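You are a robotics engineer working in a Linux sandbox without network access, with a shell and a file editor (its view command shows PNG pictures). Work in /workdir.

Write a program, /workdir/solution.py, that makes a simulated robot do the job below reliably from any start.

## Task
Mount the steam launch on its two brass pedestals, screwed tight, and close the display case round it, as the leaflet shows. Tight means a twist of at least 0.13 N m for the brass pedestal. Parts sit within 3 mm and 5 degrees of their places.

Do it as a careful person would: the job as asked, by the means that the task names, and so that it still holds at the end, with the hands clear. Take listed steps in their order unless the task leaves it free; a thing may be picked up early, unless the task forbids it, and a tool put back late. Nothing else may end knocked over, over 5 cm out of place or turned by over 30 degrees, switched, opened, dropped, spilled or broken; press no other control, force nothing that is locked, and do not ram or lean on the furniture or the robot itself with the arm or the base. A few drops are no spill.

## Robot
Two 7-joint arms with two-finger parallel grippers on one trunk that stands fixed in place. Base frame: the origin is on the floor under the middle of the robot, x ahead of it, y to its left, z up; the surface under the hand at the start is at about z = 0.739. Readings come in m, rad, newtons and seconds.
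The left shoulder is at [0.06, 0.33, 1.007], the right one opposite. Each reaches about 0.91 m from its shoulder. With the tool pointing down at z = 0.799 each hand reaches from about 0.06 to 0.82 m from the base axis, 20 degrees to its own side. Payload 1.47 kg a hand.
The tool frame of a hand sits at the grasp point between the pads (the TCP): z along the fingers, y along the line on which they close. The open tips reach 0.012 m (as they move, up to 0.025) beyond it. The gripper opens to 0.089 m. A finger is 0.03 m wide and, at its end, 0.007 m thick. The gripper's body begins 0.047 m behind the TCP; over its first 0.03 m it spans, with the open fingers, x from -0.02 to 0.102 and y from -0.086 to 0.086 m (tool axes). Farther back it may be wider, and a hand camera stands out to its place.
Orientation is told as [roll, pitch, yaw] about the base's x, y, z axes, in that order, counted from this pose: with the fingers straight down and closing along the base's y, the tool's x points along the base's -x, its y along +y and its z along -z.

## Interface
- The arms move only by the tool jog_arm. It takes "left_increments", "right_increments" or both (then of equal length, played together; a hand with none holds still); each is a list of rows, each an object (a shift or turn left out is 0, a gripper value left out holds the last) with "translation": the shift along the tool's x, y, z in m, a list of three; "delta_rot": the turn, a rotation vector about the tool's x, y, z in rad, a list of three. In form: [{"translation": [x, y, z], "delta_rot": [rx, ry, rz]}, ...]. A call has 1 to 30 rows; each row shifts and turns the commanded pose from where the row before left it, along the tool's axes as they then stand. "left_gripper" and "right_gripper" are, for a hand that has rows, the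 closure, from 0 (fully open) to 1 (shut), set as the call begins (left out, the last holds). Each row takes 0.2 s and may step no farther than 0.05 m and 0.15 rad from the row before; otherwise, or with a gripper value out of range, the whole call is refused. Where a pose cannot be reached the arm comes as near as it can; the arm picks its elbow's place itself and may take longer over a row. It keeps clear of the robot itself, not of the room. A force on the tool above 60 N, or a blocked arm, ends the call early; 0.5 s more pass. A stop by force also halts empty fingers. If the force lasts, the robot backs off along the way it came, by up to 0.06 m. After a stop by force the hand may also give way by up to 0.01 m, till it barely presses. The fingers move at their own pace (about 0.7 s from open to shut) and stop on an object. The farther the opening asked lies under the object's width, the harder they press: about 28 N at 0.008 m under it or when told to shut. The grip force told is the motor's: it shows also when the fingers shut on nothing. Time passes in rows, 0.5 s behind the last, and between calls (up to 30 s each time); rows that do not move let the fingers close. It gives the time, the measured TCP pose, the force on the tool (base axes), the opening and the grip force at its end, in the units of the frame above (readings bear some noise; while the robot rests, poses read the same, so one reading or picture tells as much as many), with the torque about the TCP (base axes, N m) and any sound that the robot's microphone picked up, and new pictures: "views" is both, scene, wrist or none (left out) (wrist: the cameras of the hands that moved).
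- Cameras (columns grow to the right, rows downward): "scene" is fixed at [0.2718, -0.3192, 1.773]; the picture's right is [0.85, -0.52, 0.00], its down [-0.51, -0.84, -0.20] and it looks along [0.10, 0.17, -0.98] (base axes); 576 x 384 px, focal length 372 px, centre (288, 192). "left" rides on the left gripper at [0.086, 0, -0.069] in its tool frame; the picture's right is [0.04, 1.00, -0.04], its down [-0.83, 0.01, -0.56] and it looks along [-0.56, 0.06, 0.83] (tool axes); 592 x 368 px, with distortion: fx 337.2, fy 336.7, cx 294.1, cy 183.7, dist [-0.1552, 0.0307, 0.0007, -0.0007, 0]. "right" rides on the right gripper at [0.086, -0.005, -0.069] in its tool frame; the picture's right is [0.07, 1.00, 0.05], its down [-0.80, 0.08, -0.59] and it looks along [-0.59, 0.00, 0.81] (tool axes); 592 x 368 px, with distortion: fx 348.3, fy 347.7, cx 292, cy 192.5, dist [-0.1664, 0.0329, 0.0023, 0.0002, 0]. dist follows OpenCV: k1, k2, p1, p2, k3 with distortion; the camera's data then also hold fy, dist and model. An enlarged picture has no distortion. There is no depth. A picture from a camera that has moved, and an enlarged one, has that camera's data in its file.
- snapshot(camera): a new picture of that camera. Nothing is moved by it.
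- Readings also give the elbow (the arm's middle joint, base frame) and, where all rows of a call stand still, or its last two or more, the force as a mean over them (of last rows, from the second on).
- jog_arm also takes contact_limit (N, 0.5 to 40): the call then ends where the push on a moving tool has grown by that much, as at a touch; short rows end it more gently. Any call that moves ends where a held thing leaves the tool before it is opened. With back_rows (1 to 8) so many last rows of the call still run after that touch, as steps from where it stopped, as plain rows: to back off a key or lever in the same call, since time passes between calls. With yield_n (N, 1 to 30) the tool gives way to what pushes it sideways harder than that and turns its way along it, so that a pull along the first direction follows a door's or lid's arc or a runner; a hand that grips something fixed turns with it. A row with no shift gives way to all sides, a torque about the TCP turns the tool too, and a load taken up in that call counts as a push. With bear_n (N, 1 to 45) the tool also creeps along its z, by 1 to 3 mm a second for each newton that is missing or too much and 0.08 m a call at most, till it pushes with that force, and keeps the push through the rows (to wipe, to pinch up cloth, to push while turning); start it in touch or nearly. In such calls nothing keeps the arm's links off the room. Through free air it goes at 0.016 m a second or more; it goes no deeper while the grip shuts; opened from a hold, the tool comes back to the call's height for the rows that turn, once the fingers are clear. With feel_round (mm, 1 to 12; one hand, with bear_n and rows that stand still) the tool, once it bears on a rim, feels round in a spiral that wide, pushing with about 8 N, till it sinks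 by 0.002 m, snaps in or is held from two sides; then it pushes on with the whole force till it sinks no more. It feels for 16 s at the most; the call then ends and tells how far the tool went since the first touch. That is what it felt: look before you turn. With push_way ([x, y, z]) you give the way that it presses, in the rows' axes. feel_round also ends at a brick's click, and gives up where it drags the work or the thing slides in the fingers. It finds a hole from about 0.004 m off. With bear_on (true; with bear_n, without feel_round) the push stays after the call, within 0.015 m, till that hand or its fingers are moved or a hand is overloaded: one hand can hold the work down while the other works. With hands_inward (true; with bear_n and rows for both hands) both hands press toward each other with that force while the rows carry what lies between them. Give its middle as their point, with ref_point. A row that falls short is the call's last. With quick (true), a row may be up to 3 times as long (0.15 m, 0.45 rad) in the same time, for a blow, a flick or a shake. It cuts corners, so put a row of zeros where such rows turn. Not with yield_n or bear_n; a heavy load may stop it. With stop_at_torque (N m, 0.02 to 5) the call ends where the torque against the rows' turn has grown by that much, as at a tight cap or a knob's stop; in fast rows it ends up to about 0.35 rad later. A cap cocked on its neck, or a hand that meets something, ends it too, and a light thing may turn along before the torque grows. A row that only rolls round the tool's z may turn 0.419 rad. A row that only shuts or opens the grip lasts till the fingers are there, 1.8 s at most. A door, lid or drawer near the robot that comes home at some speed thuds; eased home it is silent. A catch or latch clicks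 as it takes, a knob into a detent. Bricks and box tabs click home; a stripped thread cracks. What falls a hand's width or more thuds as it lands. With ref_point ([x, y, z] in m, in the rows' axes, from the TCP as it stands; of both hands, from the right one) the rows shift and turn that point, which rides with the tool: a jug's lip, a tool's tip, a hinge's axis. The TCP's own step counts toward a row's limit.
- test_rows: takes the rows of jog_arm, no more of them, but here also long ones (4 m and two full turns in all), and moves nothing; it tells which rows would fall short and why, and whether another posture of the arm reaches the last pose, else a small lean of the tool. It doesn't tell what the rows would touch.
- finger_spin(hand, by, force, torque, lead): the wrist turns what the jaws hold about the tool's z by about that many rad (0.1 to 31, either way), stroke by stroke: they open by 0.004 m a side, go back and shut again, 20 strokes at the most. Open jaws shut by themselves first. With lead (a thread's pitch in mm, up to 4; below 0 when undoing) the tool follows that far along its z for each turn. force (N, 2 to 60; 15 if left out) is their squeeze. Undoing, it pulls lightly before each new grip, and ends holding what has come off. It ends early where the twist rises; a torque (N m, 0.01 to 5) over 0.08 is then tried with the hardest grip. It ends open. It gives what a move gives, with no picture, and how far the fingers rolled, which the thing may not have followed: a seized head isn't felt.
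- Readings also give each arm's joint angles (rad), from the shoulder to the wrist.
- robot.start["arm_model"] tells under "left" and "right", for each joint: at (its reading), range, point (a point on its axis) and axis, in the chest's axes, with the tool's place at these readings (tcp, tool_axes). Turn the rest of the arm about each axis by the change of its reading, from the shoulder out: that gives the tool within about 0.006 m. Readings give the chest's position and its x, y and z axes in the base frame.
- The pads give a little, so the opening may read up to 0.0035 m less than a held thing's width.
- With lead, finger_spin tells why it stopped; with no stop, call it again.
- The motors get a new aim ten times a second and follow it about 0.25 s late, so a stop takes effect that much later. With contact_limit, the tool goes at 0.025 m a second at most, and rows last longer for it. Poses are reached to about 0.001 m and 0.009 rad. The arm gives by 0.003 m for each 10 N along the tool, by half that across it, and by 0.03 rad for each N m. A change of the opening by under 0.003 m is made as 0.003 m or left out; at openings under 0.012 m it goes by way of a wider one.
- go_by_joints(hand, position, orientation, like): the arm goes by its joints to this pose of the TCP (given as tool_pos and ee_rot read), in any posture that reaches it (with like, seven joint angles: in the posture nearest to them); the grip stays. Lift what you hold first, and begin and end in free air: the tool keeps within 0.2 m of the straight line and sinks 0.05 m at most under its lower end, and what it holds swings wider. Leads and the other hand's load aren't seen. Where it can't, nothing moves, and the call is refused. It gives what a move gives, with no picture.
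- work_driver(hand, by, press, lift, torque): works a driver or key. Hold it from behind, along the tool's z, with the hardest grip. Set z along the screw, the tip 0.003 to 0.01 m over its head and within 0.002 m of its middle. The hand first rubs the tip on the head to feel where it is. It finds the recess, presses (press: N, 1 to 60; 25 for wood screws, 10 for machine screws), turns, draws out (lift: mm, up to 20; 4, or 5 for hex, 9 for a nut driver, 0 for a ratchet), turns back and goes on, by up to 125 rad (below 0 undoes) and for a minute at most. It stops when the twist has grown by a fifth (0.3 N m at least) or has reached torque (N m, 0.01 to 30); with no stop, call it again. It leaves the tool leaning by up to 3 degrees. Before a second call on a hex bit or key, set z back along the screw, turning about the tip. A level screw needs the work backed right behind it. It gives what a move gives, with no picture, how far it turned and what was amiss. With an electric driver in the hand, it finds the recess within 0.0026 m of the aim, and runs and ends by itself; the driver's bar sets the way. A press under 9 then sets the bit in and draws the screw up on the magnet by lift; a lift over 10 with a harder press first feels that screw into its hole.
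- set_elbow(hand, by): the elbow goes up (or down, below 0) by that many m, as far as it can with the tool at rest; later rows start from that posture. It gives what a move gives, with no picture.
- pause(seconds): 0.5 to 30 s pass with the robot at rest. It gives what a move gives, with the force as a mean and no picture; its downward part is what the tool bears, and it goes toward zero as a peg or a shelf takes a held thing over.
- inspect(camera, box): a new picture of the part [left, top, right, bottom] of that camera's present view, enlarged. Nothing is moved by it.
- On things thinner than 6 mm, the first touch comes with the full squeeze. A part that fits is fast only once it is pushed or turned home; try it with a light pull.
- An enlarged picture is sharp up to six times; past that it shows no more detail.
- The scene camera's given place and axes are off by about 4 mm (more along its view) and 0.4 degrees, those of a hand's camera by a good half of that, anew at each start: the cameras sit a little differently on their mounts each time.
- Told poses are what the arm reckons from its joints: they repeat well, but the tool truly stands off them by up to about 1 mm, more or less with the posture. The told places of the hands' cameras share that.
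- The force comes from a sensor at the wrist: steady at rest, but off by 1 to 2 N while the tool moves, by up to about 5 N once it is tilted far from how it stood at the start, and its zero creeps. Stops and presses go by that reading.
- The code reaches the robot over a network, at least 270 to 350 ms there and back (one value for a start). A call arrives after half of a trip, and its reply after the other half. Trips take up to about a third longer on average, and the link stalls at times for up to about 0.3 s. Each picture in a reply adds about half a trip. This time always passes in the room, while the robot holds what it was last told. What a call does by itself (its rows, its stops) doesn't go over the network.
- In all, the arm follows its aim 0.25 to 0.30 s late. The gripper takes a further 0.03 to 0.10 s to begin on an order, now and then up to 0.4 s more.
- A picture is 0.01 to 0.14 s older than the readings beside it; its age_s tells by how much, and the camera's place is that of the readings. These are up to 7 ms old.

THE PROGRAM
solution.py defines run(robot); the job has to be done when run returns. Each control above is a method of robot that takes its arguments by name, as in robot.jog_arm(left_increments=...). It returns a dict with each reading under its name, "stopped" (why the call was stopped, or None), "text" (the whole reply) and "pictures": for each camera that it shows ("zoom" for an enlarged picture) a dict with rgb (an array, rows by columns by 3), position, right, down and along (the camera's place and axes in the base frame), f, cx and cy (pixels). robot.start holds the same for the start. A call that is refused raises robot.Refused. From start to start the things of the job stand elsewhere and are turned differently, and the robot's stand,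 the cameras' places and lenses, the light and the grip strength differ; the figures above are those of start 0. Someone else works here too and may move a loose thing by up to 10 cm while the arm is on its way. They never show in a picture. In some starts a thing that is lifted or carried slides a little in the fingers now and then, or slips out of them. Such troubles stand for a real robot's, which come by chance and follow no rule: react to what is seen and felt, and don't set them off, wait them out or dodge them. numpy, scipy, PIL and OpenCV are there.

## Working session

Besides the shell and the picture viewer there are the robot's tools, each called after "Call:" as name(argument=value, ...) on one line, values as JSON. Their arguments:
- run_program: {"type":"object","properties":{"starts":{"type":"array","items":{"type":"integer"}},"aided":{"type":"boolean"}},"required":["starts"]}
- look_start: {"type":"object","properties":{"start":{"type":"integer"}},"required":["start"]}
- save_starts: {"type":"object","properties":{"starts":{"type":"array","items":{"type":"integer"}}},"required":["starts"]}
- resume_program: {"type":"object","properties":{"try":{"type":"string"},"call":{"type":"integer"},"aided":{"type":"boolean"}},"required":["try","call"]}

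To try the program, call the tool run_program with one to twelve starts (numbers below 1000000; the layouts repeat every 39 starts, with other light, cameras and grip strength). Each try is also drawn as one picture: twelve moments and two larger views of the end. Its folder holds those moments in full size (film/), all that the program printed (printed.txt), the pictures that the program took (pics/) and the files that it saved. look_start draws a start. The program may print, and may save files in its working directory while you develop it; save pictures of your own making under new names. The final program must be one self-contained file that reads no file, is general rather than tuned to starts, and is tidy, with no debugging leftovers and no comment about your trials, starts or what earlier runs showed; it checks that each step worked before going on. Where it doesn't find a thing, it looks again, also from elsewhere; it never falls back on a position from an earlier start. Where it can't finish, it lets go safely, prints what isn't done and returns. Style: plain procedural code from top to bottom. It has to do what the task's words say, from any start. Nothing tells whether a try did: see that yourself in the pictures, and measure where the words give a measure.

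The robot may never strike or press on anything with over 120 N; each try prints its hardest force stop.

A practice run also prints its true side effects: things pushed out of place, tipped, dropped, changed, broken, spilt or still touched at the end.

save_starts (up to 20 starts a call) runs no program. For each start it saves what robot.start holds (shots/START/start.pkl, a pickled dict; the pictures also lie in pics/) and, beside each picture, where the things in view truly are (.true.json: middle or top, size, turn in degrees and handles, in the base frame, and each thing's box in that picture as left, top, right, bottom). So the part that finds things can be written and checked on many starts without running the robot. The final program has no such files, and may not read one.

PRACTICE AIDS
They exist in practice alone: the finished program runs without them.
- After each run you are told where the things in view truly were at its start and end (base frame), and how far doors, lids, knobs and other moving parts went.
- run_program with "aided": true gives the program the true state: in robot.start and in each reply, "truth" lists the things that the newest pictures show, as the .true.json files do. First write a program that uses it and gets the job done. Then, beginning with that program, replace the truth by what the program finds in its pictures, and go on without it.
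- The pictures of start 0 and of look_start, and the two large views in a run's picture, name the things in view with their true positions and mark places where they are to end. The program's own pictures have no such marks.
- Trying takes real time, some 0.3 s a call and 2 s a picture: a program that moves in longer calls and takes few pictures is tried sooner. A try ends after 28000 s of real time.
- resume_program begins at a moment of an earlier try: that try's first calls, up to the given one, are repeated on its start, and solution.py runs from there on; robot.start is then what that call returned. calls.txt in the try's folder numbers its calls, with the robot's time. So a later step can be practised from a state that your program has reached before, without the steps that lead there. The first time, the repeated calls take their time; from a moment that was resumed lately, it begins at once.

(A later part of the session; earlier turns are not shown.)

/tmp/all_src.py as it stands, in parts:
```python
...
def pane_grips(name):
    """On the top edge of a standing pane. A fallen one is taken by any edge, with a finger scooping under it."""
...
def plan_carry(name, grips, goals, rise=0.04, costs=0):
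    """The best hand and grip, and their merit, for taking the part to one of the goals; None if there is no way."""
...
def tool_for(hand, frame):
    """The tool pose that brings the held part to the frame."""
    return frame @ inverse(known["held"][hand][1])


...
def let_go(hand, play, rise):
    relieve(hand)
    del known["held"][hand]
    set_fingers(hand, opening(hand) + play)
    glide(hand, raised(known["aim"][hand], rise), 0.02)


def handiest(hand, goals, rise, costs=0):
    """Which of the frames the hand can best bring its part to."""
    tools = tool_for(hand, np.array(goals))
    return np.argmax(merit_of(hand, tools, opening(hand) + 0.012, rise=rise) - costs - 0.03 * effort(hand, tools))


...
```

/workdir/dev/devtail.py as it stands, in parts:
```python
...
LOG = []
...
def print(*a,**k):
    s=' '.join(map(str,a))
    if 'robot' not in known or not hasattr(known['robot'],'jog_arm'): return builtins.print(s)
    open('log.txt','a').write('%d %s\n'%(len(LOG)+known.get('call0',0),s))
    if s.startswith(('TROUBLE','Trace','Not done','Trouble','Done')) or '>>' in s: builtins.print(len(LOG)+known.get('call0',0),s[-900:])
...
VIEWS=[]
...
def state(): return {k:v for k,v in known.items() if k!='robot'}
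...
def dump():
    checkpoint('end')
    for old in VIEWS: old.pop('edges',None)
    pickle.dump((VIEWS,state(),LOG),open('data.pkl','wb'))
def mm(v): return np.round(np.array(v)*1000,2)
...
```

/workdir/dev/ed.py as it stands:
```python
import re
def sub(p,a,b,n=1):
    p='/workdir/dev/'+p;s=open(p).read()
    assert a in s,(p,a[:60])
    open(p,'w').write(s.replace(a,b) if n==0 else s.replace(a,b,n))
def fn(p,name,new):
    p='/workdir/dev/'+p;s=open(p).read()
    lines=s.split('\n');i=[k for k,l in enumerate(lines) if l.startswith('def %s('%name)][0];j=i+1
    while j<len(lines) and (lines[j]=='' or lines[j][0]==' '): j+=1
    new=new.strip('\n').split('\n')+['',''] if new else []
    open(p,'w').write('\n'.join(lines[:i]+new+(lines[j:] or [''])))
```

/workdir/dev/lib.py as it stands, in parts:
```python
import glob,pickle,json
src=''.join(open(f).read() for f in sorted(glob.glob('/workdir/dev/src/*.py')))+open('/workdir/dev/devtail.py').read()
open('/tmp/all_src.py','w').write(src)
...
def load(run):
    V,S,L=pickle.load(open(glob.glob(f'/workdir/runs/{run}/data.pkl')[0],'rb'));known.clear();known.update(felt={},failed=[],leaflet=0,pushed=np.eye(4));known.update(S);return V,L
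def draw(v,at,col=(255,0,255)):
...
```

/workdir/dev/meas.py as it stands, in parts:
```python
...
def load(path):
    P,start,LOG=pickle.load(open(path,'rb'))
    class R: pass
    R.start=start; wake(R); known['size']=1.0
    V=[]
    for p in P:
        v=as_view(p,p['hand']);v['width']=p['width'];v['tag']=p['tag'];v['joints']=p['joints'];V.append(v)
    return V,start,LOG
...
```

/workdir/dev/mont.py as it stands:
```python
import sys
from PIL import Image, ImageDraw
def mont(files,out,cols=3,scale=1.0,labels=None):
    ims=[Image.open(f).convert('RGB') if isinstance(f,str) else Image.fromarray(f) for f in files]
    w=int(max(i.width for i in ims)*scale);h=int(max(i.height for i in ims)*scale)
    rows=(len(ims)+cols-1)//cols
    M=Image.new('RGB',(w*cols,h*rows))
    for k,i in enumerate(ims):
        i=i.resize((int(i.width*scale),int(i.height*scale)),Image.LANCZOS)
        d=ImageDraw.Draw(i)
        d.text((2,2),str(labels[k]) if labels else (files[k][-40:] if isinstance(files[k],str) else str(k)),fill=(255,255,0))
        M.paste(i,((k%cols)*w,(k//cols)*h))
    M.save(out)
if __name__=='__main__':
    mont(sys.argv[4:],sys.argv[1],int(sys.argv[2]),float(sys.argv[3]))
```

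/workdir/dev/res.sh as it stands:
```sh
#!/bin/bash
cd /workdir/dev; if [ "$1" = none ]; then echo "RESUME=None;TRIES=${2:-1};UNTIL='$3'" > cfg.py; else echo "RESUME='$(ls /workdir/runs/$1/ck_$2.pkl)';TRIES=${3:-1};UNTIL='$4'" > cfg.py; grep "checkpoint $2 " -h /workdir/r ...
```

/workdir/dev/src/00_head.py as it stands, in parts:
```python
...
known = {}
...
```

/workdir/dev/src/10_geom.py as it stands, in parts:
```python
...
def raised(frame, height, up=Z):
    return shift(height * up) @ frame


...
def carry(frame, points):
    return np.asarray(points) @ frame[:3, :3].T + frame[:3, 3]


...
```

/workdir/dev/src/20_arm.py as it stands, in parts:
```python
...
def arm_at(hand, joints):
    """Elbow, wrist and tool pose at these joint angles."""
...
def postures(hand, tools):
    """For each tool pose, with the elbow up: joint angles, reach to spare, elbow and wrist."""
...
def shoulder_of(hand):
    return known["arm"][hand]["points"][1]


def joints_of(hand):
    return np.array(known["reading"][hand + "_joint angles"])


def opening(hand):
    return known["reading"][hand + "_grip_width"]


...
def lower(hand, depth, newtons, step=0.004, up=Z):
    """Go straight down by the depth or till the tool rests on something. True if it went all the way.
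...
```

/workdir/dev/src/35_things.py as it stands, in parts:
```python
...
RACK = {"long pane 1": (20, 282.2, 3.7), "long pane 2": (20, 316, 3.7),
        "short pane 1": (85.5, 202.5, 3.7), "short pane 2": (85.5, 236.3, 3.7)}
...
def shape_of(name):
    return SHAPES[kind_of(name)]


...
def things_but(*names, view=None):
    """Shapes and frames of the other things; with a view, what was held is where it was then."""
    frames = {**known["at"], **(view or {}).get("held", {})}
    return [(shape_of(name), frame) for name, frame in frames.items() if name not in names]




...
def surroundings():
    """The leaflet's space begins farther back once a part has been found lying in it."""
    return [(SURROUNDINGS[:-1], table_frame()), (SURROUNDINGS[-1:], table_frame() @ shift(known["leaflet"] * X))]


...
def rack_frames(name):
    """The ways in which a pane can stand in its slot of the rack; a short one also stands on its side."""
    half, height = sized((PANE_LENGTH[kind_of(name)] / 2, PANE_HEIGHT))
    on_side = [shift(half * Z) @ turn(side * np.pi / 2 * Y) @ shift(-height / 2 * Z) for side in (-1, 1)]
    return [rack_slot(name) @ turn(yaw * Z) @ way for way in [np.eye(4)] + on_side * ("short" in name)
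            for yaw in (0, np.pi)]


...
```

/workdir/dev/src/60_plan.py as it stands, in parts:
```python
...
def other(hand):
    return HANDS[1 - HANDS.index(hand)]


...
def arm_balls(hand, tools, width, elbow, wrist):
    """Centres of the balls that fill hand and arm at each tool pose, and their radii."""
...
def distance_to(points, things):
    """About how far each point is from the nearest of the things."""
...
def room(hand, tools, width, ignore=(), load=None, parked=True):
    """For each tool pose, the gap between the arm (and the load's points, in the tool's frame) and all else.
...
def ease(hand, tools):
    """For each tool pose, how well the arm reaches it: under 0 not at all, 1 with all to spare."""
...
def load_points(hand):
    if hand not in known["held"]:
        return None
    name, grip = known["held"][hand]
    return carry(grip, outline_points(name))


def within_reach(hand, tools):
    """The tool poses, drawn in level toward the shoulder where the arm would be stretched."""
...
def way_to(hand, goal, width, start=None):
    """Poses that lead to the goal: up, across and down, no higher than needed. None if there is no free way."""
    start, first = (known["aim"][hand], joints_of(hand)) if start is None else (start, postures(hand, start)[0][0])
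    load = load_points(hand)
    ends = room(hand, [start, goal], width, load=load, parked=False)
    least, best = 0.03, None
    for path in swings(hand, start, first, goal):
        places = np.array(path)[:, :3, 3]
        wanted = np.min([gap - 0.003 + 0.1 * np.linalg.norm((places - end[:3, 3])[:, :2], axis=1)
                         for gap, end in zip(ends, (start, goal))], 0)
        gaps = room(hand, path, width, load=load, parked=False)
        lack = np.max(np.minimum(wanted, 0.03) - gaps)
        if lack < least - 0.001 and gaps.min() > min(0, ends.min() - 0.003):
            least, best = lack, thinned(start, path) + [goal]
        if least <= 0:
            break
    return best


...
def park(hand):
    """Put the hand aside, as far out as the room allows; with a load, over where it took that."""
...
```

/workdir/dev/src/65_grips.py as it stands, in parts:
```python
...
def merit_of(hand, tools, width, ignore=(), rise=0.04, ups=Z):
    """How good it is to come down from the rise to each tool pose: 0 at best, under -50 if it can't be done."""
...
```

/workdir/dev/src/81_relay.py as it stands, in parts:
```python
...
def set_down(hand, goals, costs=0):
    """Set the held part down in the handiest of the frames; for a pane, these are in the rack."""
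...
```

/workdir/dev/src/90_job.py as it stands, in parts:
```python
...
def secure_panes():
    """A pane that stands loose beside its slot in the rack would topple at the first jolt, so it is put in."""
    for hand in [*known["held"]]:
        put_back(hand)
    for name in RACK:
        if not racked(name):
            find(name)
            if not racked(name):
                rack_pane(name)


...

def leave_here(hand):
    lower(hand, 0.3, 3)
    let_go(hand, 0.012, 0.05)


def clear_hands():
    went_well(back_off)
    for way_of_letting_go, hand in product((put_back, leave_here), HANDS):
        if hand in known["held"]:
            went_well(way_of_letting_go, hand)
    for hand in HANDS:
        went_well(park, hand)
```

```bash
cd /workdir/dev; ./lg 052_start142 430 600 ">>"; ./r <<'E'
V,L=load('052_start142')
def T(i,n): return [(t['centre'],t.get('yaw'),t.get('tilt')) for t in L[i][2].get('truth',[]) if n in t['name']]
last=None
for i in range(len(L)):
    c,x,r=L[i]
    if 'time_s' not in r: continue
    h='left' if 'left_increments' in x or x.get('hand')=='left' else 'right'
    if h=='right' or i<20: continue
    sp=max(T(i,'short pane'),key=lambda t:t[0][2],default=None)
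    print(i+431,c[:4],len(x.get(h+'_increments',[])),mm(r[h+'_tool_pos']).round(),r[h+'_contact_force'],mm(r[h+'_grip_width']),[b[0][:2] for b in T(i,'case base')],[b[0][:2] for b in T(i,'board')],sp)
vs=V
print([(v['call']+430,v['camera'][0]) for v in vs])
E
```

```text
431 plan short pane 2 [('left', 0.0, 0.0), ('right', -0.22, 0.2)]
431 plan short pane 1 [('right', -2.75, 1.13), ('left', -4.74, 2.62)]
431 plan short pane 2 [('left', -0.37, 0.0), ('right', -0.58, 0.2)]
431 plan short pane 2 [('left', 0.0, 0.0), ('right', -0.22, 0.2)]
440 search [(0.91, 0.57, 'err [0.1 1. -0.2]'), (0.5, 0.17, 'err [83.2 -14.6 -65.7]')]
445 measure short pane 2 left 1.06 err [-0. 0.8 -0. ] 0.93
445 plan short pane 2 [('left', -4.32, 3.6), ('left', -4.76, 4.26), ('left', -5.71, 5.37)]
447 glance short pane 2 [0.83] [-0. 0.09 0. ] mm [0. -0. 0.] mrad err [-0. 0.7 -0.1]
450 grip short pane 2 left 14.3 2.92 39.6 [-0.01 0.62 -4.25] mm [-14.6 7.4 4.8] mrad [0.3 2.2 6.2]
453 glance base [0.38, 0.37] [0.18 0.1 0. ] mm [0. -0. -11.] mrad err [3.4 43.8 -0.3]
460 measure base right 0.65 err [-0.1 9.6 -0.3] 1.0
463 Trouble: the base has moved
465 glance base [0.75, 0.94] [-9.33 -0.03 0. ] mm [-0. -0. -0.6] mrad err [0.3 0.2 -0.3]
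465 watch ((1.61), array([0.4 , -0.15, 1.09]))
468 watch base 0.9 [0.04 -0.12 0.15] mm [-1.7 -0.5 1.9] mrad
468 in hand short pane 2 0.88 [-6.04 -0. -1.35] mm [-0. 27.9 0. ] mrad err [-0.1 0. 0.3]
470 Trouble: the left hand was stopped on its way
472 watch ((1.56), array([0.51, 0.17, 1. ]))
476 watch base 0.0 [0. 0. 0.] mm [0. 0. 0.] mrad
476 in hand short pane 2 0.83 [-0.31 0. -1.88] mm [0. 13. 0.] mrad err [-0.2 1.6 -1.4]
477 Trouble: the left hand was stopped on its way
482 glance base [0.21, 0.33] [0.03 0.24 -0. ] mm [-0. 0. 1.5] mrad err [-14.9 -172.7 -0.3]
491 measure base right 0.25 err [-35.2 -160.5 -0.3] 1.0
503 hunt base 0.35 [61. 120. 2.] 1.0
503 rough base 0.89 err [0.1 0.8 -0.3]
510 measure base left 0.91 err [0.1 0.9 -0.3] 1.0
512 Trouble: the base has moved
513 watch ((1.55), array([0.5 , 0.13, 1.02]))
516 watch base 0.86 [0.67 -1.06 -0.26] mm [0.2 -1. 4.9] mrad
516 in hand short pane 2 0.85 [-0.78 -0. -1.01] mm [-0. 22.5 -0. ] mrad err [-1. 0.4 -0.2]
517 Trouble: the left hand was stopped on its way
522 glance base [0.21, 0.27] [0.33 0.81 0. ] mm [0. -0. -2.1] mrad err [4.3 73.3 -0.3]
531 measure base right 0.36 err [-0.5 52.4 -0.3] 1.0
543 hunt base 0.34 [57. 47. 3.] 1.0
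543 rough base 0.93 err [-0.2 0.5 -0.3]
551 measure base left 0.95 err [-0.1 0.4 -0.3] 1.0
554 Trouble: the base has moved
555 watch ((1.55), array([0.5 , 0.14, 1.02]))
561 watch base 0.94 [0.71 2.19 -0.47] mm [1. -1.9 3.9] mrad
561 in hand short pane 2 0.32 [-20.86 0. -32.38] mm [0. -2.2 -0. ] mrad err [25.4 68.1 -9.6]
562 Trouble: the left hand was stopped on its way
567 glance base [0.08, 0.12] [-0.16 0.07 0. ] mm [0. 0. -3.7] mrad err [5.8 107.3 -0.3]
577 measure base right 0.27 err [38.4 110.6 -0.3] 1.0
591 hunt base 0.29 [51. -62. -2.] 1.0
591 rough base 0.93 err [-0.3 0.6 -0.3]
597 measure base right 0.93 err [-0.8 0.6 -0.3] 1.0
598 Trouble: the base has moved
598 == checkpoint end call 598 t 1465.9 cpu 61 MB 405
451 jog_ 7 [552. 193. 909.] [0.2, 4.1, -1.8] 3.1 [[0.496, -0.013]] [[0.447, 0.044]] ([0.523, 0.174, 0.849], 53.0, 24)
452 jog_ 17 [ 455.  -14. 1008.] [-0.8, -0.5, -1.3] 2.8 [[0.496, -0.013]] [[0.447, 0.044]] ([0.406, -0.013, 0.96], -1.0, 2)
454 jog_ 11 [ 552.  190. 1090.] [-0.4, -0.3, -0.7] 2.8 [[0.496, -0.013]] [[0.447, 0.044]] ([0.524, 0.17, 1.03], 54.0, 23)
458 jog_ 2 [ 552.  190. 1090.] [-0.8, -0.2, -0.9] 2.8 [[0.496, -0.013]] [[0.447, 0.044]] ([0.523, 0.17, 1.03], 54.0, 23)
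464 jog_ 12 [ 450.  -37. 1005.] [-0.8, -0.4, -1.0] 2.8 [[0.496, -0.013]] [[0.447, 0.044]] ([0.401, -0.039, 0.956], 2.0, 2)
469 jog_ 1 [ 441.  -44. 1008.] [-0.9, -0.8, -1.1] 2.8 [[0.496, -0.013]] [[0.447, 0.044]] ([0.391, -0.046, 0.96], 2.0, 0)
470 jog_ 5 [ 447.  -49. 1007.] [-1.0, -0.6, -1.1] 2.8 [[0.496, -0.013]] [[0.447, 0.044]] ([0.397, -0.051, 0.959], 2.0, 0)
472 jog_ 12 [564. 279. 915.] [-0.4, -10.9, 27.2] 3.1 [[0.511, 0.154]] [[0.454, 0.102]] ([0.514, 0.277, 0.867], 1.0, 2)
477 jog_ 4 [565. 279. 914.] [-8.1, -13.0, 47.0] 3.1 [[0.512, 0.154]] [[0.454, 0.102]] ([0.515, 0.277, 0.867], 1.0, 2)
478 jog_ 5 [565. 280. 915.] [-8.3, -11.6, 24.5] 3.1 [[0.512, 0.154]] [[0.454, 0.102]] ([0.515, 0.278, 0.868], 1.0, 2)
481 jog_ 21 [439. -38. 991.] [-1.0, -0.5, -1.2] 2.8 [[0.511, 0.16]] [[0.452, 0.11]] ([0.388, -0.039, 0.944], 2.0, 1)
483 jog_ 10 [ 553.  190. 1069.] [-0.8, -0.1, -1.0] 2.8 [[0.511, 0.16]] [[0.452, 0.11]] ([0.524, 0.171, 1.009], 54.0, 24)
488 jog_ 2 [ 552.  189. 1069.] [-0.7, -0.5, -0.7] 2.8 [[0.511, 0.16]] [[0.452, 0.11]] ([0.524, 0.17, 1.009], 54.0, 23)
492 jog_ 2 [ 552.  190. 1070.] [-0.7, -0.3, -1.1] 2.8 [[0.511, 0.16]] [[0.452, 0.11]] ([0.524, 0.17, 1.01], 54.0, 23)
495 jog_ 2 [ 553.  190. 1070.] [-0.8, -0.1, -0.7] 2.8 [[0.511, 0.16]] [[0.452, 0.11]] ([0.524, 0.169, 1.01], 54.0, 23)
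498 jog_ 2 [ 553.  190. 1070.] [-0.7, -0.4, -0.8] 2.8 [[0.511, 0.16]] [[0.452, 0.11]] ([0.524, 0.17, 1.009], 53.0, 24)
501 jog_ 2 [ 552.  189. 1070.] [-0.8, -0.3, -1.0] 2.8 [[0.511, 0.16]] [[0.452, 0.11]] ([0.523, 0.169, 1.01], 54.0, 23)
504 jog_ 2 [ 553.  189. 1069.] [-0.8, -0.4, -1.0] 2.8 [[0.511, 0.16]] [[0.452, 0.11]] ([0.525, 0.169, 1.01], 54.0, 23)
507 jog_ 2 [ 552.  190. 1070.] [-1.1, -0.1, -1.2] 2.8 [[0.511, 0.16]] [[0.452, 0.11]] ([0.523, 0.17, 1.01], 54.0, 23)
513 jog_ 14 [562. 278. 911.] [-4.4, -9.8, 14.1] 2.8 [[0.511, 0.16]] [[0.452, 0.11]] ([0.512, 0.279, 0.861], -1.0, 2)
517 jog_ 4 [565. 279. 911.] [-9.5, -11.0, 28.7] 2.8 [[0.515, 0.161]] [[0.452, 0.11]] ([0.514, 0.279, 0.861], -1.0, 1)
518 jog_ 9 [566. 281. 911.] [-4.7, -6.0, 6.6] 2.8 [[0.517, 0.163]] [[0.454, 0.113]] ([0.515, 0.282, 0.861], -1.0, 1)
521 jog_ 9 [ 486.   90. 1005.] [-0.9, -0.7, -1.4] 2.8 [[0.506, 0.088]] [[0.454, 0.113]] ([0.435, 0.093, 0.956], -3.0, 0)
523 jog_ 10 [ 552.  190. 1069.] [-0.5, -0.1, -1.0] 2.8 [[0.506, 0.088]] [[0.454, 0.113]] ([0.524, 0.172, 1.007], 53.0, 25)
528 jog_ 2 [ 553.  189. 1069.] [-0.6, -0.3, -1.1] 2.8 [[0.506, 0.088]] [[0.454, 0.113]] ([0.524, 0.17, 1.007], 54.0, 25)
532 jog_ 2 [ 552.  190. 1070.] [-0.8, -0.2, -1.3] 2.8 [[0.506, 0.088]] [[0.454, 0.113]] ([0.524, 0.172, 1.008], 53.0, 25)
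535 jog_ 2 [ 552.  190. 1070.] [-0.9, -0.2, -1.1] 2.8 [[0.506, 0.088]] [[0.454, 0.113]] ([0.524, 0.171, 1.007], 53.0, 25)
538 jog_ 2 [ 552.  188. 1070.] [-0.8, -0.4, -0.9] 2.8 [[0.506, 0.088]] [[0.454, 0.113]] ([0.524, 0.17, 1.007], 54.0, 25)
541 jog_ 2 [ 552.  190. 1070.] [-0.7, -0.2, -1.2] 2.8 [[0.506, 0.088]] [[0.454, 0.113]] ([0.524, 0.171, 1.007], 53.0, 25)
544 jog_ 2 [ 552.  190. 1070.] [-0.8, -0.1, -1.0] 2.8 [[0.506, 0.088]] [[0.454, 0.113]] ([0.524, 0.171, 1.007], 53.0, 25)
547 jog_ 2 [ 552.  190. 1070.] [-0.6, -0.5, -1.2] 2.8 [[0.506, 0.088]] [[0.454, 0.113]] ([0.524, 0.171, 1.007], 54.0, 25)
555 jog_ 15 [558. 284. 903.] [-1.0, -0.8, -1.7] 2.8 [[0.504, 0.088]] [[0.454, 0.113]] ([0.489, 0.285, 0.887], -1.0, 40)
562 jog_ 4 [564. 283. 898.] [-0.7, -0.5, -1.2] 2.8 [[0.504, 0.088]] [[0.454, 0.113]] ([0.496, 0.284, 0.883], -1.0, 40)
563 jog_ 5 [563. 284. 908.] [-0.5, -0.6, -1.3] 2.8 [[0.504, 0.088]] [[0.454, 0.113]] ([0.494, 0.285, 0.893], -1.0, 40)
566 jog_ 12 [ 470.   30. 1008.] [-0.7, -0.6, -1.5] 2.8 [[0.5, -0.019]] [[0.454, 0.113]] ([0.402, 0.029, 0.992], 1.0, 40)
568 jog_ 9 [ 552.  190. 1070.] [-0.5, -0.5, -1.1] 2.8 [[0.5, -0.019]] [[0.454, 0.113]] ([0.515, 0.146, 1.028], 62.0, 20)
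572 jog_ 2 [ 552.  190. 1070.] [-0.7, -0.5, -1.2] 2.8 [[0.5, -0.019]] [[0.454, 0.113]] ([0.515, 0.146, 1.028], 62.0, 20)
578 jog_ 2 [ 552.  190. 1070.] [-0.4, -0.4, -1.0] 2.8 [[0.5, -0.019]] [[0.454, 0.113]] ([0.514, 0.146, 1.028], 62.0, 20)
583 jog_ 2 [ 552.  189. 1070.] [-0.8, -0.2, -1.1] 2.8 [[0.5, -0.019]] [[0.454, 0.113]] ([0.514, 0.146, 1.028], 61.0, 19)
586 jog_ 2 [ 552.  190. 1070.] [-0.7, -0.5, -1.3] 2.8 [[0.5, -0.019]] [[0.454, 0.113]] ([0.515, 0.146, 1.029], 62.0, 20)
589 jog_ 2 [ 553.  189. 1069.] [-0.8, -0.2, -0.9] 2.8 [[0.5, -0.019]] [[0.454, 0.113]] ([0.514, 0.146, 1.028], 62.0, 20)
592 jog_ 2 [ 552.  189. 1070.] [-0.6, -0.3, -1.1] 2.8 [[0.5, -0.019]] [[0.454, 0.113]] ([0.514, 0.145, 1.029], 62.0, 20)
595 jog_ 2 [ 552.  190. 1070.] [-0.8, -0.3, -1.1] 2.8 [[0.5, -0.019]] [[0.454, 0.113]] ([0.514, 0.147, 1.028], 62.0, 20)
[(434, 'l'), (436, 'l'), (438, 'l'), (440, 'l'), (442, 'l'), (445, 'l'), (447, 'l'), (453, 'l'), (457, 'r'), (460, 'r'), (465, 'l'), (468, 'r'), (476, 'r'), (482, 'l'), (487, 'r'), (491, 'r'), (494, 'r'), (497, 'r'), (500, 'r'), (503, 'r'), (506, 'r'), (510, 'r'), (516, 'r'), (522, 'l'), (527, 'r'), (531, 'r'), (534, 'r'), (537, 'r'), (540, 'r'), (543, 'r'), (546, 'r'), (551, 'r'), (561, 'r'), (567, 'l'), (571, 'r'), (577, 'r'), (582, 'r'), (585, 'r'), (588, 'r'), (591, 'r'), (594, 'r'), (597, 'r')]
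```

```bash
cd /workdir/dev; ./r <<'E'
V,L=load('052_start142')
ck('052_start142','t470')
h='left';n='short pane 2'
goals=rack_frames(n)
tools=tool_for(h,np.array(goals))
print(merit_of(h,tools,opening(h)+.012,rise=.04),ease(h,tools))
goal=goals[handiest(h,goals,.04)]
T=within_reach(h,raised(tool_for(h,goal),.04))[0]
print(T.round(3)); why(h,T,opening(h),[n])
path=way_to(h,T,opening(h))
for t in path:
    P=carry(t,load_points(h))
    print(mm(t[:3,3]),mm(room(h,t,opening(h),load=load_points(h),parked=False)),{m:float(mm(distance_to(P,[(shape_of(m),known['at'][m])]).min())) for m in ('base','launch','short pane 1')})
E
sed -n 117,175p src/65_grips.py
```

```text
[-100. -100. -100. -100. -100. -100.] [ -2.9438  -0.3642  -1.4923 -11.1866  -0.0509  -2.9279]
[[-0.692  0.014 -0.721  0.565]
 [ 0.01   1.     0.01   0.283]
 [ 0.722  0.    -0.692  0.902]
 [ 0.     0.     0.     1.   ]]
   sur3 -22.55 [   0.    0. -205.]
[ 440.55  -45.17 1006.7 ] [36.98] {'base': 89.55, 'launch': 68.99, 'short pane 1': 155.33}
[462.72 -18.35 990.85] [34.6] {'base': 109.88, 'launch': 34.6, 'short pane 1': 128.13}
[483.19  10.62 976.03] [11.21] {'base': 88.23, 'launch': 11.21, 'short pane 1': 99.9}
[501.76  42.21 962.27] [20.71] {'base': 61.92, 'launch': 20.71, 'short pane 1': 68.56}
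[518.56  75.75 949.43] [8.01] {'base': 28.66, 'launch': 8.01, 'short pane 1': 34.85}
[532.87 111.51 937.82] [-7.47] {'base': -7.47, 'launch': 27.17, 'short pane 1': -0.52}
[544.98 148.85 927.28] [8.81] {'base': 22.0, 'launch': 63.48, 'short pane 1': 28.93}
[554.11 187.9  918.13] [-2.2] {'base': 60.36, 'launch': 102.32, 'short pane 1': 67.49}
[560.69 228.06 910.15] [-11.59] {'base': 100.07, 'launch': 141.53, 'short pane 1': 106.78}
[563.91 269.25 903.7 ] [-19.93] {'base': 135.89, 'launch': 181.91, 'short pane 1': 147.33}
[564.51 283.06 901.77] [-22.55] {'base': 148.45, 'launch': 195.42, 'short pane 1': 160.94}
[564.51 283.06 901.77] [-22.55] {'base': 148.45, 'launch': 195.42, 'short pane 1': 160.94}
def way_out(frame, grip):
    """The direction from which the fingers come to a part: from above, as far as the gripped faces allow."""
    across = frame[:3, :3] @ grip["across"]
    way = Z - abs(across[2]) * (frame @ grip["tool"])[:3, 2]
    return unit(way - way @ across * across)


def merit_of(hand, tools, width, ignore=(), rise=0.04, ups=Z):
    """How good it is to come down from the rise to each tool pose: 0 at best, under -50 if it can't be done."""
    tools = np.reshape(tools, (-1, 4, 4))
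    easy = np.minimum(ease(hand, tools), ease(hand, raised(tools, rise, ups)))
    merit = np.full(len(tools), -100.0)
    free, ups = easy > 0, np.broadcast_to(ups, (len(tools), 3))
    for height in np.unique(np.minimum((0, 0.015, 0.04, 0.07), rise)):
        free[free] = room(hand, raised(tools, height, ups)[free], width, ignore) > 0.5 * MM
    gaps = room(hand, raised(tools, 0.008, ups)[free], width, ignore)
    merit[free] = 100 * np.minimum(gaps - 0.01, 0) - 2 * (1 - easy[free]) ** 3
    for failed in known["failed"]:
        merit -= 1.5 * np.exp(-np.sum(((tools - failed) * (1, 1, 2, 30)) ** 2, (1, 2)))
    return merit


def plan_carry(name, grips, goals, rise=0.04, costs=0):
    """The best hand and grip, and their merit, for taking the part to one of the goals; None if there is no way."""
    frame, plans = known["at"][name], []
    tools, shut, widths, prices = (np.array([grip[key] for grip in grips]) for key in ("tool", "shut", "open", "cost"))
    tools, ups = frame @ tools, np.array([way_out(frame, grip) for grip in grips])
    for hand, width in product(HANDS, np.unique(widths)):
        chosen = np.flatnonzero(widths == width)
        chosen = chosen[room(hand, tools[chosen], width) > -0.002]
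        merit = merit_of(hand, tools[chosen], width, [name], ups=ups[chosen]) - prices[chosen]
        chosen, merit = chosen[merit > -50], merit[merit > -50]
        if len(chosen) and len(goals):
            placing = merit_of(hand, np.array(goals)[:, None] @ shut[chosen], width, [name], rise)
            merit += np.max(placing.reshape(len(goals), -1) - np.reshape(costs, (-1, 1)), 0)
        if np.any(merit > -50):
            plans.append((hand, grips[chosen[merit.argmax()]], merit.max()))
    print("   plan", name, [(p[0], round(float(p[2]), 2), round(float(p[1]["cost"]), 2)) for p in sorted(plans, key=lambda plan: -plan[2])[:3]])  # DEV
    return max(plans, key=lambda plan: plan[2], default=None)


def plan_launch(name):
    return plan_carry(name, launch_grips(), [launch_goal()], 0.1)


def plan_pane(name, sides, costs=0):
    return plan_carry(name, pane_grips(name), slot_frames(name, sides), sized(POST_TOP - FLOOR) + 0.015, costs)


def plan_lid(name):
    return plan_carry(name, knob_grips(), lid_goals(), 0.035)
```

```bash
cd /workdir/dev; python3 - <<'E'
from ed import *
p='src/60_plan.py'
fn(p,'room','''def gaps_to_things(hand, tools, width, ignore=(), load=None, parked=True):
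    """For each tool pose, the gaps between the arm (and the load's points, in the tool's frame) and each thing.

    The other arm counts as parked, or as where it is now.
    """
    tools = np.reshape(tools, (-1, 4, 4))
    centres, radii = arm_balls(hand, tools, width, *postures(hand, tools)[2:])
    if load is not None:
        centres = np.concatenate([np.einsum("nij,kj->nki", tools[:, :3, :3], load) + tools[:, None, :3, 3], centres], 1)
        radii = np.r_[np.zeros(len(load)), radii]
    things = things_but(*ignore, *known["held"].get(hand, ())[:1]) + surroundings()
    gaps = [(distance_to(centres, [thing]) - radii).min(1) for thing in things]
    for side, girth, count in ((hand, 0.11, -8), (other(hand), 0.14, None)):
        column = centres[:, :count] - shoulder_of(side)
        column[..., 2] = np.maximum(column[..., 2], 0)
        gaps.append((np.linalg.norm(column, axis=-1) - radii[:count]).min(1) - girth)
    if not parked or other(hand) in known["parked"]:
        joints = (postures(other(hand), known["parked"][other(hand)])[0][0] if parked else joints_of(other(hand)))
        elbow, wrist, tool = arm_at(other(hand), joints)
        theirs, their_radii = arm_balls(other(hand), tool[None], opening(other(hand)), elbow[None], wrist[None])
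        between_arms = cdist(centres.reshape(-1, 3), theirs[0, -30:]) - their_radii[-30:]
        gaps.append((between_arms.min(1).reshape(centres.shape[:2]) - radii).min(1) - 0.03)
    return np.transpose(gaps)


def room(*arguments, **options):
    """For each tool pose, the least of those gaps."""
    return gaps_to_things(*arguments, **options).min(1)
''')
sub(p,"""    ends = room(hand, [start, goal], width, load=load, parked=False)""","""    ends = gaps_to_things(hand, [start, goal], width, load=load, parked=False)""")
sub(p,"""np.linalg.norm((places - end[:3, 3])[:, :2], axis=1)
""","""np.linalg.norm((places - end[:3, 3])[:, :2], axis=1, keepdims=True)
""")
sub(p,"""        gaps = room(hand, path, width, load=load, parked=False)""","""        gaps = gaps_to_things(hand, path, width, load=load, parked=False)""")
sub(p,"""gaps.min() > min(0, ends.min() - 0.003):""","""np.all(gaps > np.minimum(0, ends.min(0) - 0.003)):""")
p='src/81_relay.py'
fn(p,'put_back','''def leave_here(hand):
    lower(hand, 0.3, 3)
    let_go(hand, 0.012, 0.05)


def put_back(hand):
    """Put the held part where it was taken; a pane goes in the rack if the grip allows that."""
    name = known["held"][hand][0]
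    goals = np.array(rack_frames(name) if name in RACK else [known["taken"][name]])
    if merit_of(hand, raised(tool_for(hand, goals), 0.005), opening(hand)).max() > -50:
        set_down(hand, goals)
    else:
        park(other(hand))
        park(hand)
        leave_here(hand)
''')
sub('src/90_job.py','''def leave_here(hand):
    lower(hand, 0.3, 3)
    let_go(hand, 0.012, 0.05)


''','')
E
./r <<'E'
V,L=load('052_start142')
ck('052_start142','t470')
h='left';n='short pane 2'
goals=rack_frames(n)
goal=goals[handiest(h,goals,.04)]
T=within_reach(h,raised(tool_for(h,goal),.04))[0]
t0=time.process_time();path=way_to(h,T,opening(h));print(time.process_time()-t0)
for t in path:
    P=carry(t,load_points(h))
    print(mm(t[:3,3]),mm(room(h,t,opening(h),load=load_points(h),parked=False)),{m:float(mm(distance_to(P,[(shape_of(m),known['at'][m])]).min())) for m in ('base','launch','short pane 1')})
print(room(h,np.zeros((0,4,4)),.01).shape)
v=[v for v in V if v['call']==17][0]
known['at']=dict(v['at']);known['held']={}
print(plan_carry(n,pane_grips(n),rack_frames(n)) is not None)
E
```

```text
0.17809316799999997
[ 434.47  -41.54 1026.77] [31.63] {'base': 98.69, 'launch': 84.36, 'short pane 1': 155.48}
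[ 451.69  -12.42 1026.77] [62.21] {'base': 120.53, 'launch': 65.93, 'short pane 1': 126.77}
[ 467.45   18.21 1026.77] [58.67] {'base': 91.82, 'launch': 58.67, 'short pane 1': 98.16}
[ 481.61   50.74 1026.77] [62.15] {'base': 62.15, 'launch': 70.25, 'short pane 1': 68.9}
[ 494.33   84.66 1026.77] [37.43] {'base': 37.43, 'launch': 83.03, 'short pane 1': 41.92}
[ 505.04  120.15 1026.77] [31.1] {'base': 31.1, 'launch': 93.76, 'short pane 1': 33.2}
[ 514.01  156.76 1026.77] [46.6] {'base': 46.6, 'launch': 112.7, 'short pane 1': 51.26}
[ 520.61  194.56 1026.77] [77.17] {'base': 77.17, 'launch': 139.23, 'short pane 1': 82.36}
[ 525.19  233.13 1026.77] [78.72] {'base': 111.63, 'launch': 170.48, 'short pane 1': 117.65}
[ 527.09  272.4  1026.77] [74.26] {'base': 148.49, 'launch': 204.35, 'short pane 1': 154.68}
[ 527.35  285.54 1026.77] [65.84] {'base': 160.97, 'launch': 215.98, 'short pane 1': 167.18}
[537.97 284.83 991.05] [44.38] {'base': 156.18, 'launch': 203.76, 'short pane 1': 162.4}
[548.58 284.12 955.34] [30.17] {'base': 155.08, 'launch': 196.98, 'short pane 1': 161.83}
[559.2  283.41 919.63] [-4.92] {'base': 153.88, 'launch': 195.91, 'short pane 1': 161.36}
[564.51 283.06 901.77] [-22.55] {'base': 148.45, 'launch': 195.42, 'short pane 1': 160.94}
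[564.51 283.06 901.77] [-22.55] {'base': 148.45, 'launch': 195.42, 'short pane 1': 160.94}
(0,)
   plan short pane 2 []
False
```

```bash
cd /workdir/dev; python3 - <<'E'
from ed import *
sub('devtail.py',"""    pickle.dump((VIEWS,state(),LOG),open('data.pkl','wb'))""","""    pickle.dump(([dict(v,rgb=cv2.imencode('.jpg',v['rgb'],[cv2.IMWRITE_JPEG_QUALITY,98,cv2.IMWRITE_JPEG_SAMPLING_FACTOR,0x111111])[1]) for v in VIEWS],state(),LOG),open('data.pkl','wb'))""")
sub('lib.py',"known.update(S);return V,L","known.update(S);return [dict(v,rgb=v['rgb'] if v['rgb'].ndim==3 else cv2.imdecode(v['rgb'],1)) for v in V],L")
E
python3 -c "
import cv2,numpy as np
print(cv2.imencode('.jpg',np.zeros((9,9,3),np.uint8),[cv2.IMWRITE_JPEG_QUALITY,98,cv2.IMWRITE_JPEG_SAMPLING_FACTOR,0x111111])[1].shape)"; ./res.sh 051_start142 t430 8
```

```text
(636,)
430 == checkpoint t430 call 430 t 1023.4 cpu 141
```

Call:
resume_program(try="051_start142", call=430, aided=true)

```text
start 142: the program ran to its end; ended at 1988 s after 411 calls; force stops 0; side effects: none; picture: runs/053_start142/film.png
truly, at the start (base frame, m): display case base middle [0.501, 0.03, 0.822], turned 89.0 degrees; model steam launch middle [0.346, 0.25, 0.793], turned -2.0 degrees; display case lid middle [0.45, -0.313, 0.77], turned -178.0 degrees; long pane middle [0.47, 0.364, 0.814], turned -1.0 degrees; short pane middle [0.529, 0.295, 0.811], turned -6.0 degrees; long pane middle [0.47, 0.329, 0.814], turned -1.0 degrees; short pane middle [0.536, 0.247, 0.814], turned -1.0 degrees; brass pedestal middle [0.307, -0.046, 0.767], turned 44.0 degrees; brass pedestal middle [0.345, -0.09, 0.767], turned -4.0 degrees; display case project board middle [0.447, 0.044, 0.759], turned -91.0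 degrees; display case leaflet middle [0.746, 0.154, 0.876], turned -95.0 degrees
truly, at the end (base frame, m): display case base middle [0.478, -0.093, 0.822], turned 109.0 degrees; model steam launch middle [0.478, -0.092, 0.832], turned 109.0 degrees; display case lid middle [0.478, -0.093, 0.898], turned -71.0 degrees; long pane middle [0.43, -0.108, 0.832], turned -71.0 degrees; short pane middle [0.52, -0.214, 0.832], turned -161.0 degrees; long pane middle [0.525, -0.076, 0.832], turned -71.0 degrees; short pane middle [0.437, 0.029, 0.832], turned 19.0 degrees; brass pedestal middle [0.464, -0.052, 0.791], turned 13.0 degrees; brass pedestal middle [0.492, -0.134, 0.791], turned -24.0 degrees
481 Trouble: the base has moved
488    [58] >> left hand out of reach, approached as far as the arm can: row 1 (row 1: the arm is stretched; short by 0.018 m and 0.0 rad)
488 Trouble: the left hand was stopped on its way
598 Trouble: the short pane 2 does not go in
614 Trouble: the short pane 2 does not sit in the fingers as it should
841 Done
```

```bash
cd /workdir/dev && ./lg 053_start142 430 700 | cut -c1-200 | head -120
```

```text
431 plan short pane 2 [('left', 0.0, 0.0), ('right', -0.22, 0.2)]
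431 plan short pane 1 [('right', -2.75, 1.13), ('left', -4.74, 2.62)]
431 plan short pane 2 [('left', -0.37, 0.0), ('right', -0.58, 0.2)]
431 plan short pane 2 [('left', 0.0, 0.0), ('right', -0.22, 0.2)]
440 search [(0.89, 0.55, 'err [0.2 1.1 0. ]'), (0.5, 0.18, 'err [83.6 -14.5 -65.4]')]
445 measure short pane 2 left 1.05 err [-0.1 0.8 -0. ] 0.93
445 plan short pane 2 [('left', -4.33, 3.6), ('left', -4.77, 4.26), ('left', -5.72, 5.37)]
448 glance short pane 2 [0.68] [-0. -0.09 0. ] mm [-0. -0. 0.] mrad err [-0.1 0.9 -0. ]
451 grip short pane 2 left 16.8 2.92 39.6 [-0.08 1.18 -3.37] mm [-10.4 -2. 2.4] mrad [0.4 2.1 5.5]
454 glance base [0.08, 0.09] [-0.13 -0.42 0. ] mm [0. -0. 0.] mrad err [22. 121.6 -0.3]
461 measure base right 0.37 err [49.4 100.1 -0.3] 1.0
474 hunt base 0.24 [33. -137. -2.] 1.0
474 rough base 0.92 err [-0.4 0.8 -0.3]
480 measure base right 0.91 err [-0.6 0.9 -0.3] 1.0
481 Trouble: the base has moved
483 glance base [0.96, 0.95] [-0.4 0.08 0. ] mm [-0. -0. -1.6] mrad err [-0.6 0.5 -0.3]
483 watch ((1.9), array([0.44, -0.23, 1.09]))
486 watch base 0.9 [0.28 -0.11 0.66] mm [0.3 0.2 1.6] mrad
486 in hand short pane 2 0.88 [-21.48 -0. -9.03] mm [-0. 199.7 0. ] mrad err [-0.1 0.2 -0.8]
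488 [58] >> left hand out of reach, approached as far as the arm can: row 1 (row 1: the arm is stretched; short by 0.018 m and 0.0 rad)
488 Trouble: the left hand was stopped on its way
503 measure base right 0.95 err [-0.6 0.7 -0.3] 1.0
503 plan short pane 2 [('right', -0.04, 0.0), ('left', -0.88, 0.8), ('right', -1.03, 1.03)]
503 plan short pane 1 [('right', 0.0, 0.0), ('left', -0.88, 0.8)]
503 plan short pane 2 [('left', -0.38, 0.0), ('right', -0.43, 0.0), ('left', -0.62, 0.62)]
503 plan short pane 2 [('right', -0.04, 0.0), ('left', -0.88, 0.8), ('right', -1.03, 1.03)]
508 measure short pane 2 right 0.22 err [-24.2 29.8 58.5] 0.884
519 search [(0.54, 0.45, 'err [1. 0.4 0.9]'), (0.55, 0.45, 'err [1.1 0.4 0.9]')]
523 measure short pane 2 left 1.22 err [0.3 -0. 0. ] 0.0
523 plan short pane 2 []
523 plan short pane 2 []
523 plan short pane 2 [('left', -5.0, 4.07), ('left', -5.39, 4.57)]
529 drag left 0.05 [-257.15 64.26 0. ] mm [0. 0. -926.8] mrad [0.99 1.8 -1.6 ] mm [-2. 4. -3.4] mrad [-0.5 0.2 7.6]
530 plan short pane 2 []
535 measure short pane 2 left 0.98 err [0.4 0.5 0. ] 0.0
535 plan short pane 2 []
535 plan short pane 2 [('left', -5.0, 4.07), ('left', -5.4, 4.57)]
537 glance short pane 2 [0.9] [-0. -0.05 -0. ] mm [0. 0. 0.] mrad err [0.4 0.5 -0. ]
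555 grip short pane 2 left 7.6 2.92 10.8 [-0.24 0.16 -0.4 ] mm [1.2 6. 2.4] mrad [-0.4 0.4 0.9]
557 watch ((1.55), array([0.53, 0.13, 1.01]))
560 watch base 0.0 [0. 0. 0.] mm [0. 0. 0.] mrad
560 in hand short pane 2 0.87 [-1.24 -0. -0.34] mm [0. 25.3 -0. ] mrad err [0.1 -0. 1. ]
561 over [-3.67 0.51 -0. ] mm [-1.7 1.3 2. ] mrad
564 feel (0, 0, 0) [-1.14 0.51 -0.55] mm [-2.7 5.3 2. ] mrad [-1.1 0. 3.7] [0.01, -0.01, 0.01]
566 over [-5.84 -0.39 -0.05] mm [-1.7 5.3 2. ] mrad
569 feel (0, 1, 0) [-6. 1.11 -1.62] mm [-1.6 14.3 -1. ] mrad [-1.5 0. 4.2] [0.04, -0.35, 0.03]
571 over [-9.21 -0.14 -1.96] mm [-0.7 12.3 -0. ] mrad
577 feel (0, -1, 0) [-2.72 -0.15 -1.69] mm [-0.7 9.3 3. ] mrad [-2.2 0. 6.9] [0.06, -0.36, 0.02]
579 over [-4.22 0.23 0.81] mm [-0.8 -8.7 4. ] mrad
582 feel (0, 2, 0) [-2.27 2.33 0.04] mm [-0.7 0.3 4. ] mrad [-1.2 0. 3.2] [0.03, -0.19, 0.01]
584 over [-5.53 -0.43 -0.23] mm [1.3 7.3 0. ] mrad
587 feel (0, -2, 0) [-2.43 -1.94 -1.14] mm [1.3 7.3 0. ] mrad [-1.4 0.3 4.3] [0.01, 0.02, 0.01]
589 over [-5.07 0.46 0.32] mm [3.3 0.3 0. ] mrad
592 feel (0, 3, 0) [-1.77 3.46 -0.33] mm [3.2 1.3 5. ] mrad [-1.5 -0.3 3.4] [0.0, -0.26, -0.01]
594 over [-4.08 -0.35 0.44] mm [1.4 -1.7 -2. ] mrad
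597 feel (0, -3, 0) [-1.57 -3.05 -0.78] mm [3.3 0.3 0. ] mrad [-1. -0.4 3.5] [-0.03, -0.03, 0.01]
598 Trouble: the short pane 2 does not go in
603 glance base [0.0, 0.0] [0. 0. 0.] mm [0. 0. 0.] mrad err [-0.3 0.4 -0.3]
609 measure base right 0.94 err [-0.5 0.7 -0.3] 1.0
610 watch ((2.08), array([0.43, 0.03, 1.21]))
614 watch base 0.0 [0. 0. 0.] mm [0. 0. 0.] mrad
614 in hand short pane 2 0.33 [31.64 -0. -4.4 ] mm [-0. -283.2 0. ] mrad err [6.2 11.3 -9.2]
614 Trouble: the short pane 2 does not sit in the fingers as it should
617 watch ((1.56), array([0.53, 0.14, 1.01]))
620 watch base 0.0 [0. 0. 0.] mm [0. 0. 0.] mrad
620 in hand short pane 2 0.87 [0.79 0. -0.36] mm [0. 1.6 0. ] mrad err [-0.3 0.6 -0.1]
621 over [-4.8 -0.66 0.86] mm [-4.7 -2.1 2. ] mrad
624 feel (0, 0, 0) [-0.88 -0.2 -0.1 ] mm [-3.7 1.9 -0. ] mrad [-0.2 0.4 3.4] [0.04, -0.02, 0.01]
626 over [-4.4 0.28 0.35] mm [5.3 -2.1 2. ] mrad
629 feel (0, 1, 0) [-1.06 1.98 -0.41] mm [5.3 4.9 2. ] mrad [0.1 -0.2 3.1] [0.01, -0.13, 0.01]
631 over [-4.49 -0.16 0.81] mm [-3.7 -1.1 2. ] mrad
635 feel (0, -1, 0) [9.71 -0.88 0.2 ] mm [-2.7 -1.1 2. ] mrad [-0.3 0. -0.8] [0.01, 0.0, 0.02]
637 down 0.0 [-0.2 -0.79 -0.4 ] mm [-2.7 -1.1 2. ] mrad [-0.8 -0.1 1.9]
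645 measure base right 0.93 err [-0.3 0.8 -0.3] 1.0
645 plan short pane 2 [('right', -1.98, 1.03), ('left', -2.25, 1.57), ('right', -2.48, 1.69)]
645 plan short pane 1 [('right', 0.0, 0.0), ('left', -0.88, 0.8)]
645 plan short pane 2 [('left', -1.76, 1.17), ('right', -1.98, 1.03), ('left', -2.19, 1.8)]
645 plan short pane 2 [('right', -1.98, 1.03), ('left', -2.25, 1.57), ('right', -2.48, 1.69)]
649 measure short pane 2 right 0.96 err [0.1 0.3 -0.4] 0.001
649 plan short pane 2 []
649 plan short pane 2 [('left', -1.21, 1.21), ('right', -3.33, 3.12)]
654 glance short pane 2 [0.91] [0. -0.06 -0. ] mm [-0. -0. 0.] mrad err [0.1 0.4 -0.4]
657 grip short pane 2 left 2.8 2.92 0.0 [0.69 -0.46 0.35] mm [-4.9 -1.9 2.5] mrad [-0.4 -0.6 -0.5]
660 watch ((1.56), array([0.53, 0.14, 1.01]))
664 watch base 0.0 [0. 0. 0.] mm [0. 0. 0.] mrad
664 in hand short pane 2 0.86 [-0.67 -0. 0.28] mm [0. 2.1 -0. ] mrad err [-0.8 0.5 0.4]
665 over [-4.64 -0.06 0.04] mm [1.3 4.1 0. ] mrad
666 feel (0, 0, 0) [10.76 -0.16 0.04] mm [1.3 4.1 0. ] mrad [-0.3 -0.2 -1.1] [0.05, -0.03, 0.02]
668 down 0.0 [-0.55 0.13 -0.57] mm [1.3 4.1 0. ] mrad [-0.5 -0.1 1.9]
671 plan short pane 2 []
678 measure short pane 2 left 0.95 err [-0.1 -0. -0.2] -0.002
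678 plan short pane 2 []
678 plan short pane 2 [('left', -1.21, 1.21), ('right', -3.31, 3.12)]
680 glance short pane 2 [0.81] [0. 0.03 -0. ] mm [0. 0. 0.] mrad err [-0.1 -0. -0.2]
683 grip short pane 2 left 2.8 2.92 0.0 [0.46 0.4 -0.28] mm [1.2 -1.3 2.5] mrad [-0.3 -0.2 -0.6]
685 watch ((1.56), array([0.53, 0.13, 1.01]))
689 watch base 0.0 [0. 0. 0.] mm [0. 0. 0.] mrad
689 in hand short pane 2 0.86 [-0.19 -0. -0.04] mm [0. -3.3 -0. ] mrad err [-0.4 -0.2 0.5]
690 over [-4.46 -0.61 0.97] mm [1.3 -1.1 -3. ] mrad
691 feel (0, 0, 0) [10.84 -0.11 0.77] mm [1.3 -1.1 -3. ] mrad [-0.5 -0.2 -1.1] [0.05, -0.03, 0.02]
693 down 0.0 [-0.31 -0.33 -0.44] mm [1.3 0.9 -3. ] mrad [-0.4 -0.2 1.4]
696 plan short pane 2 []
```

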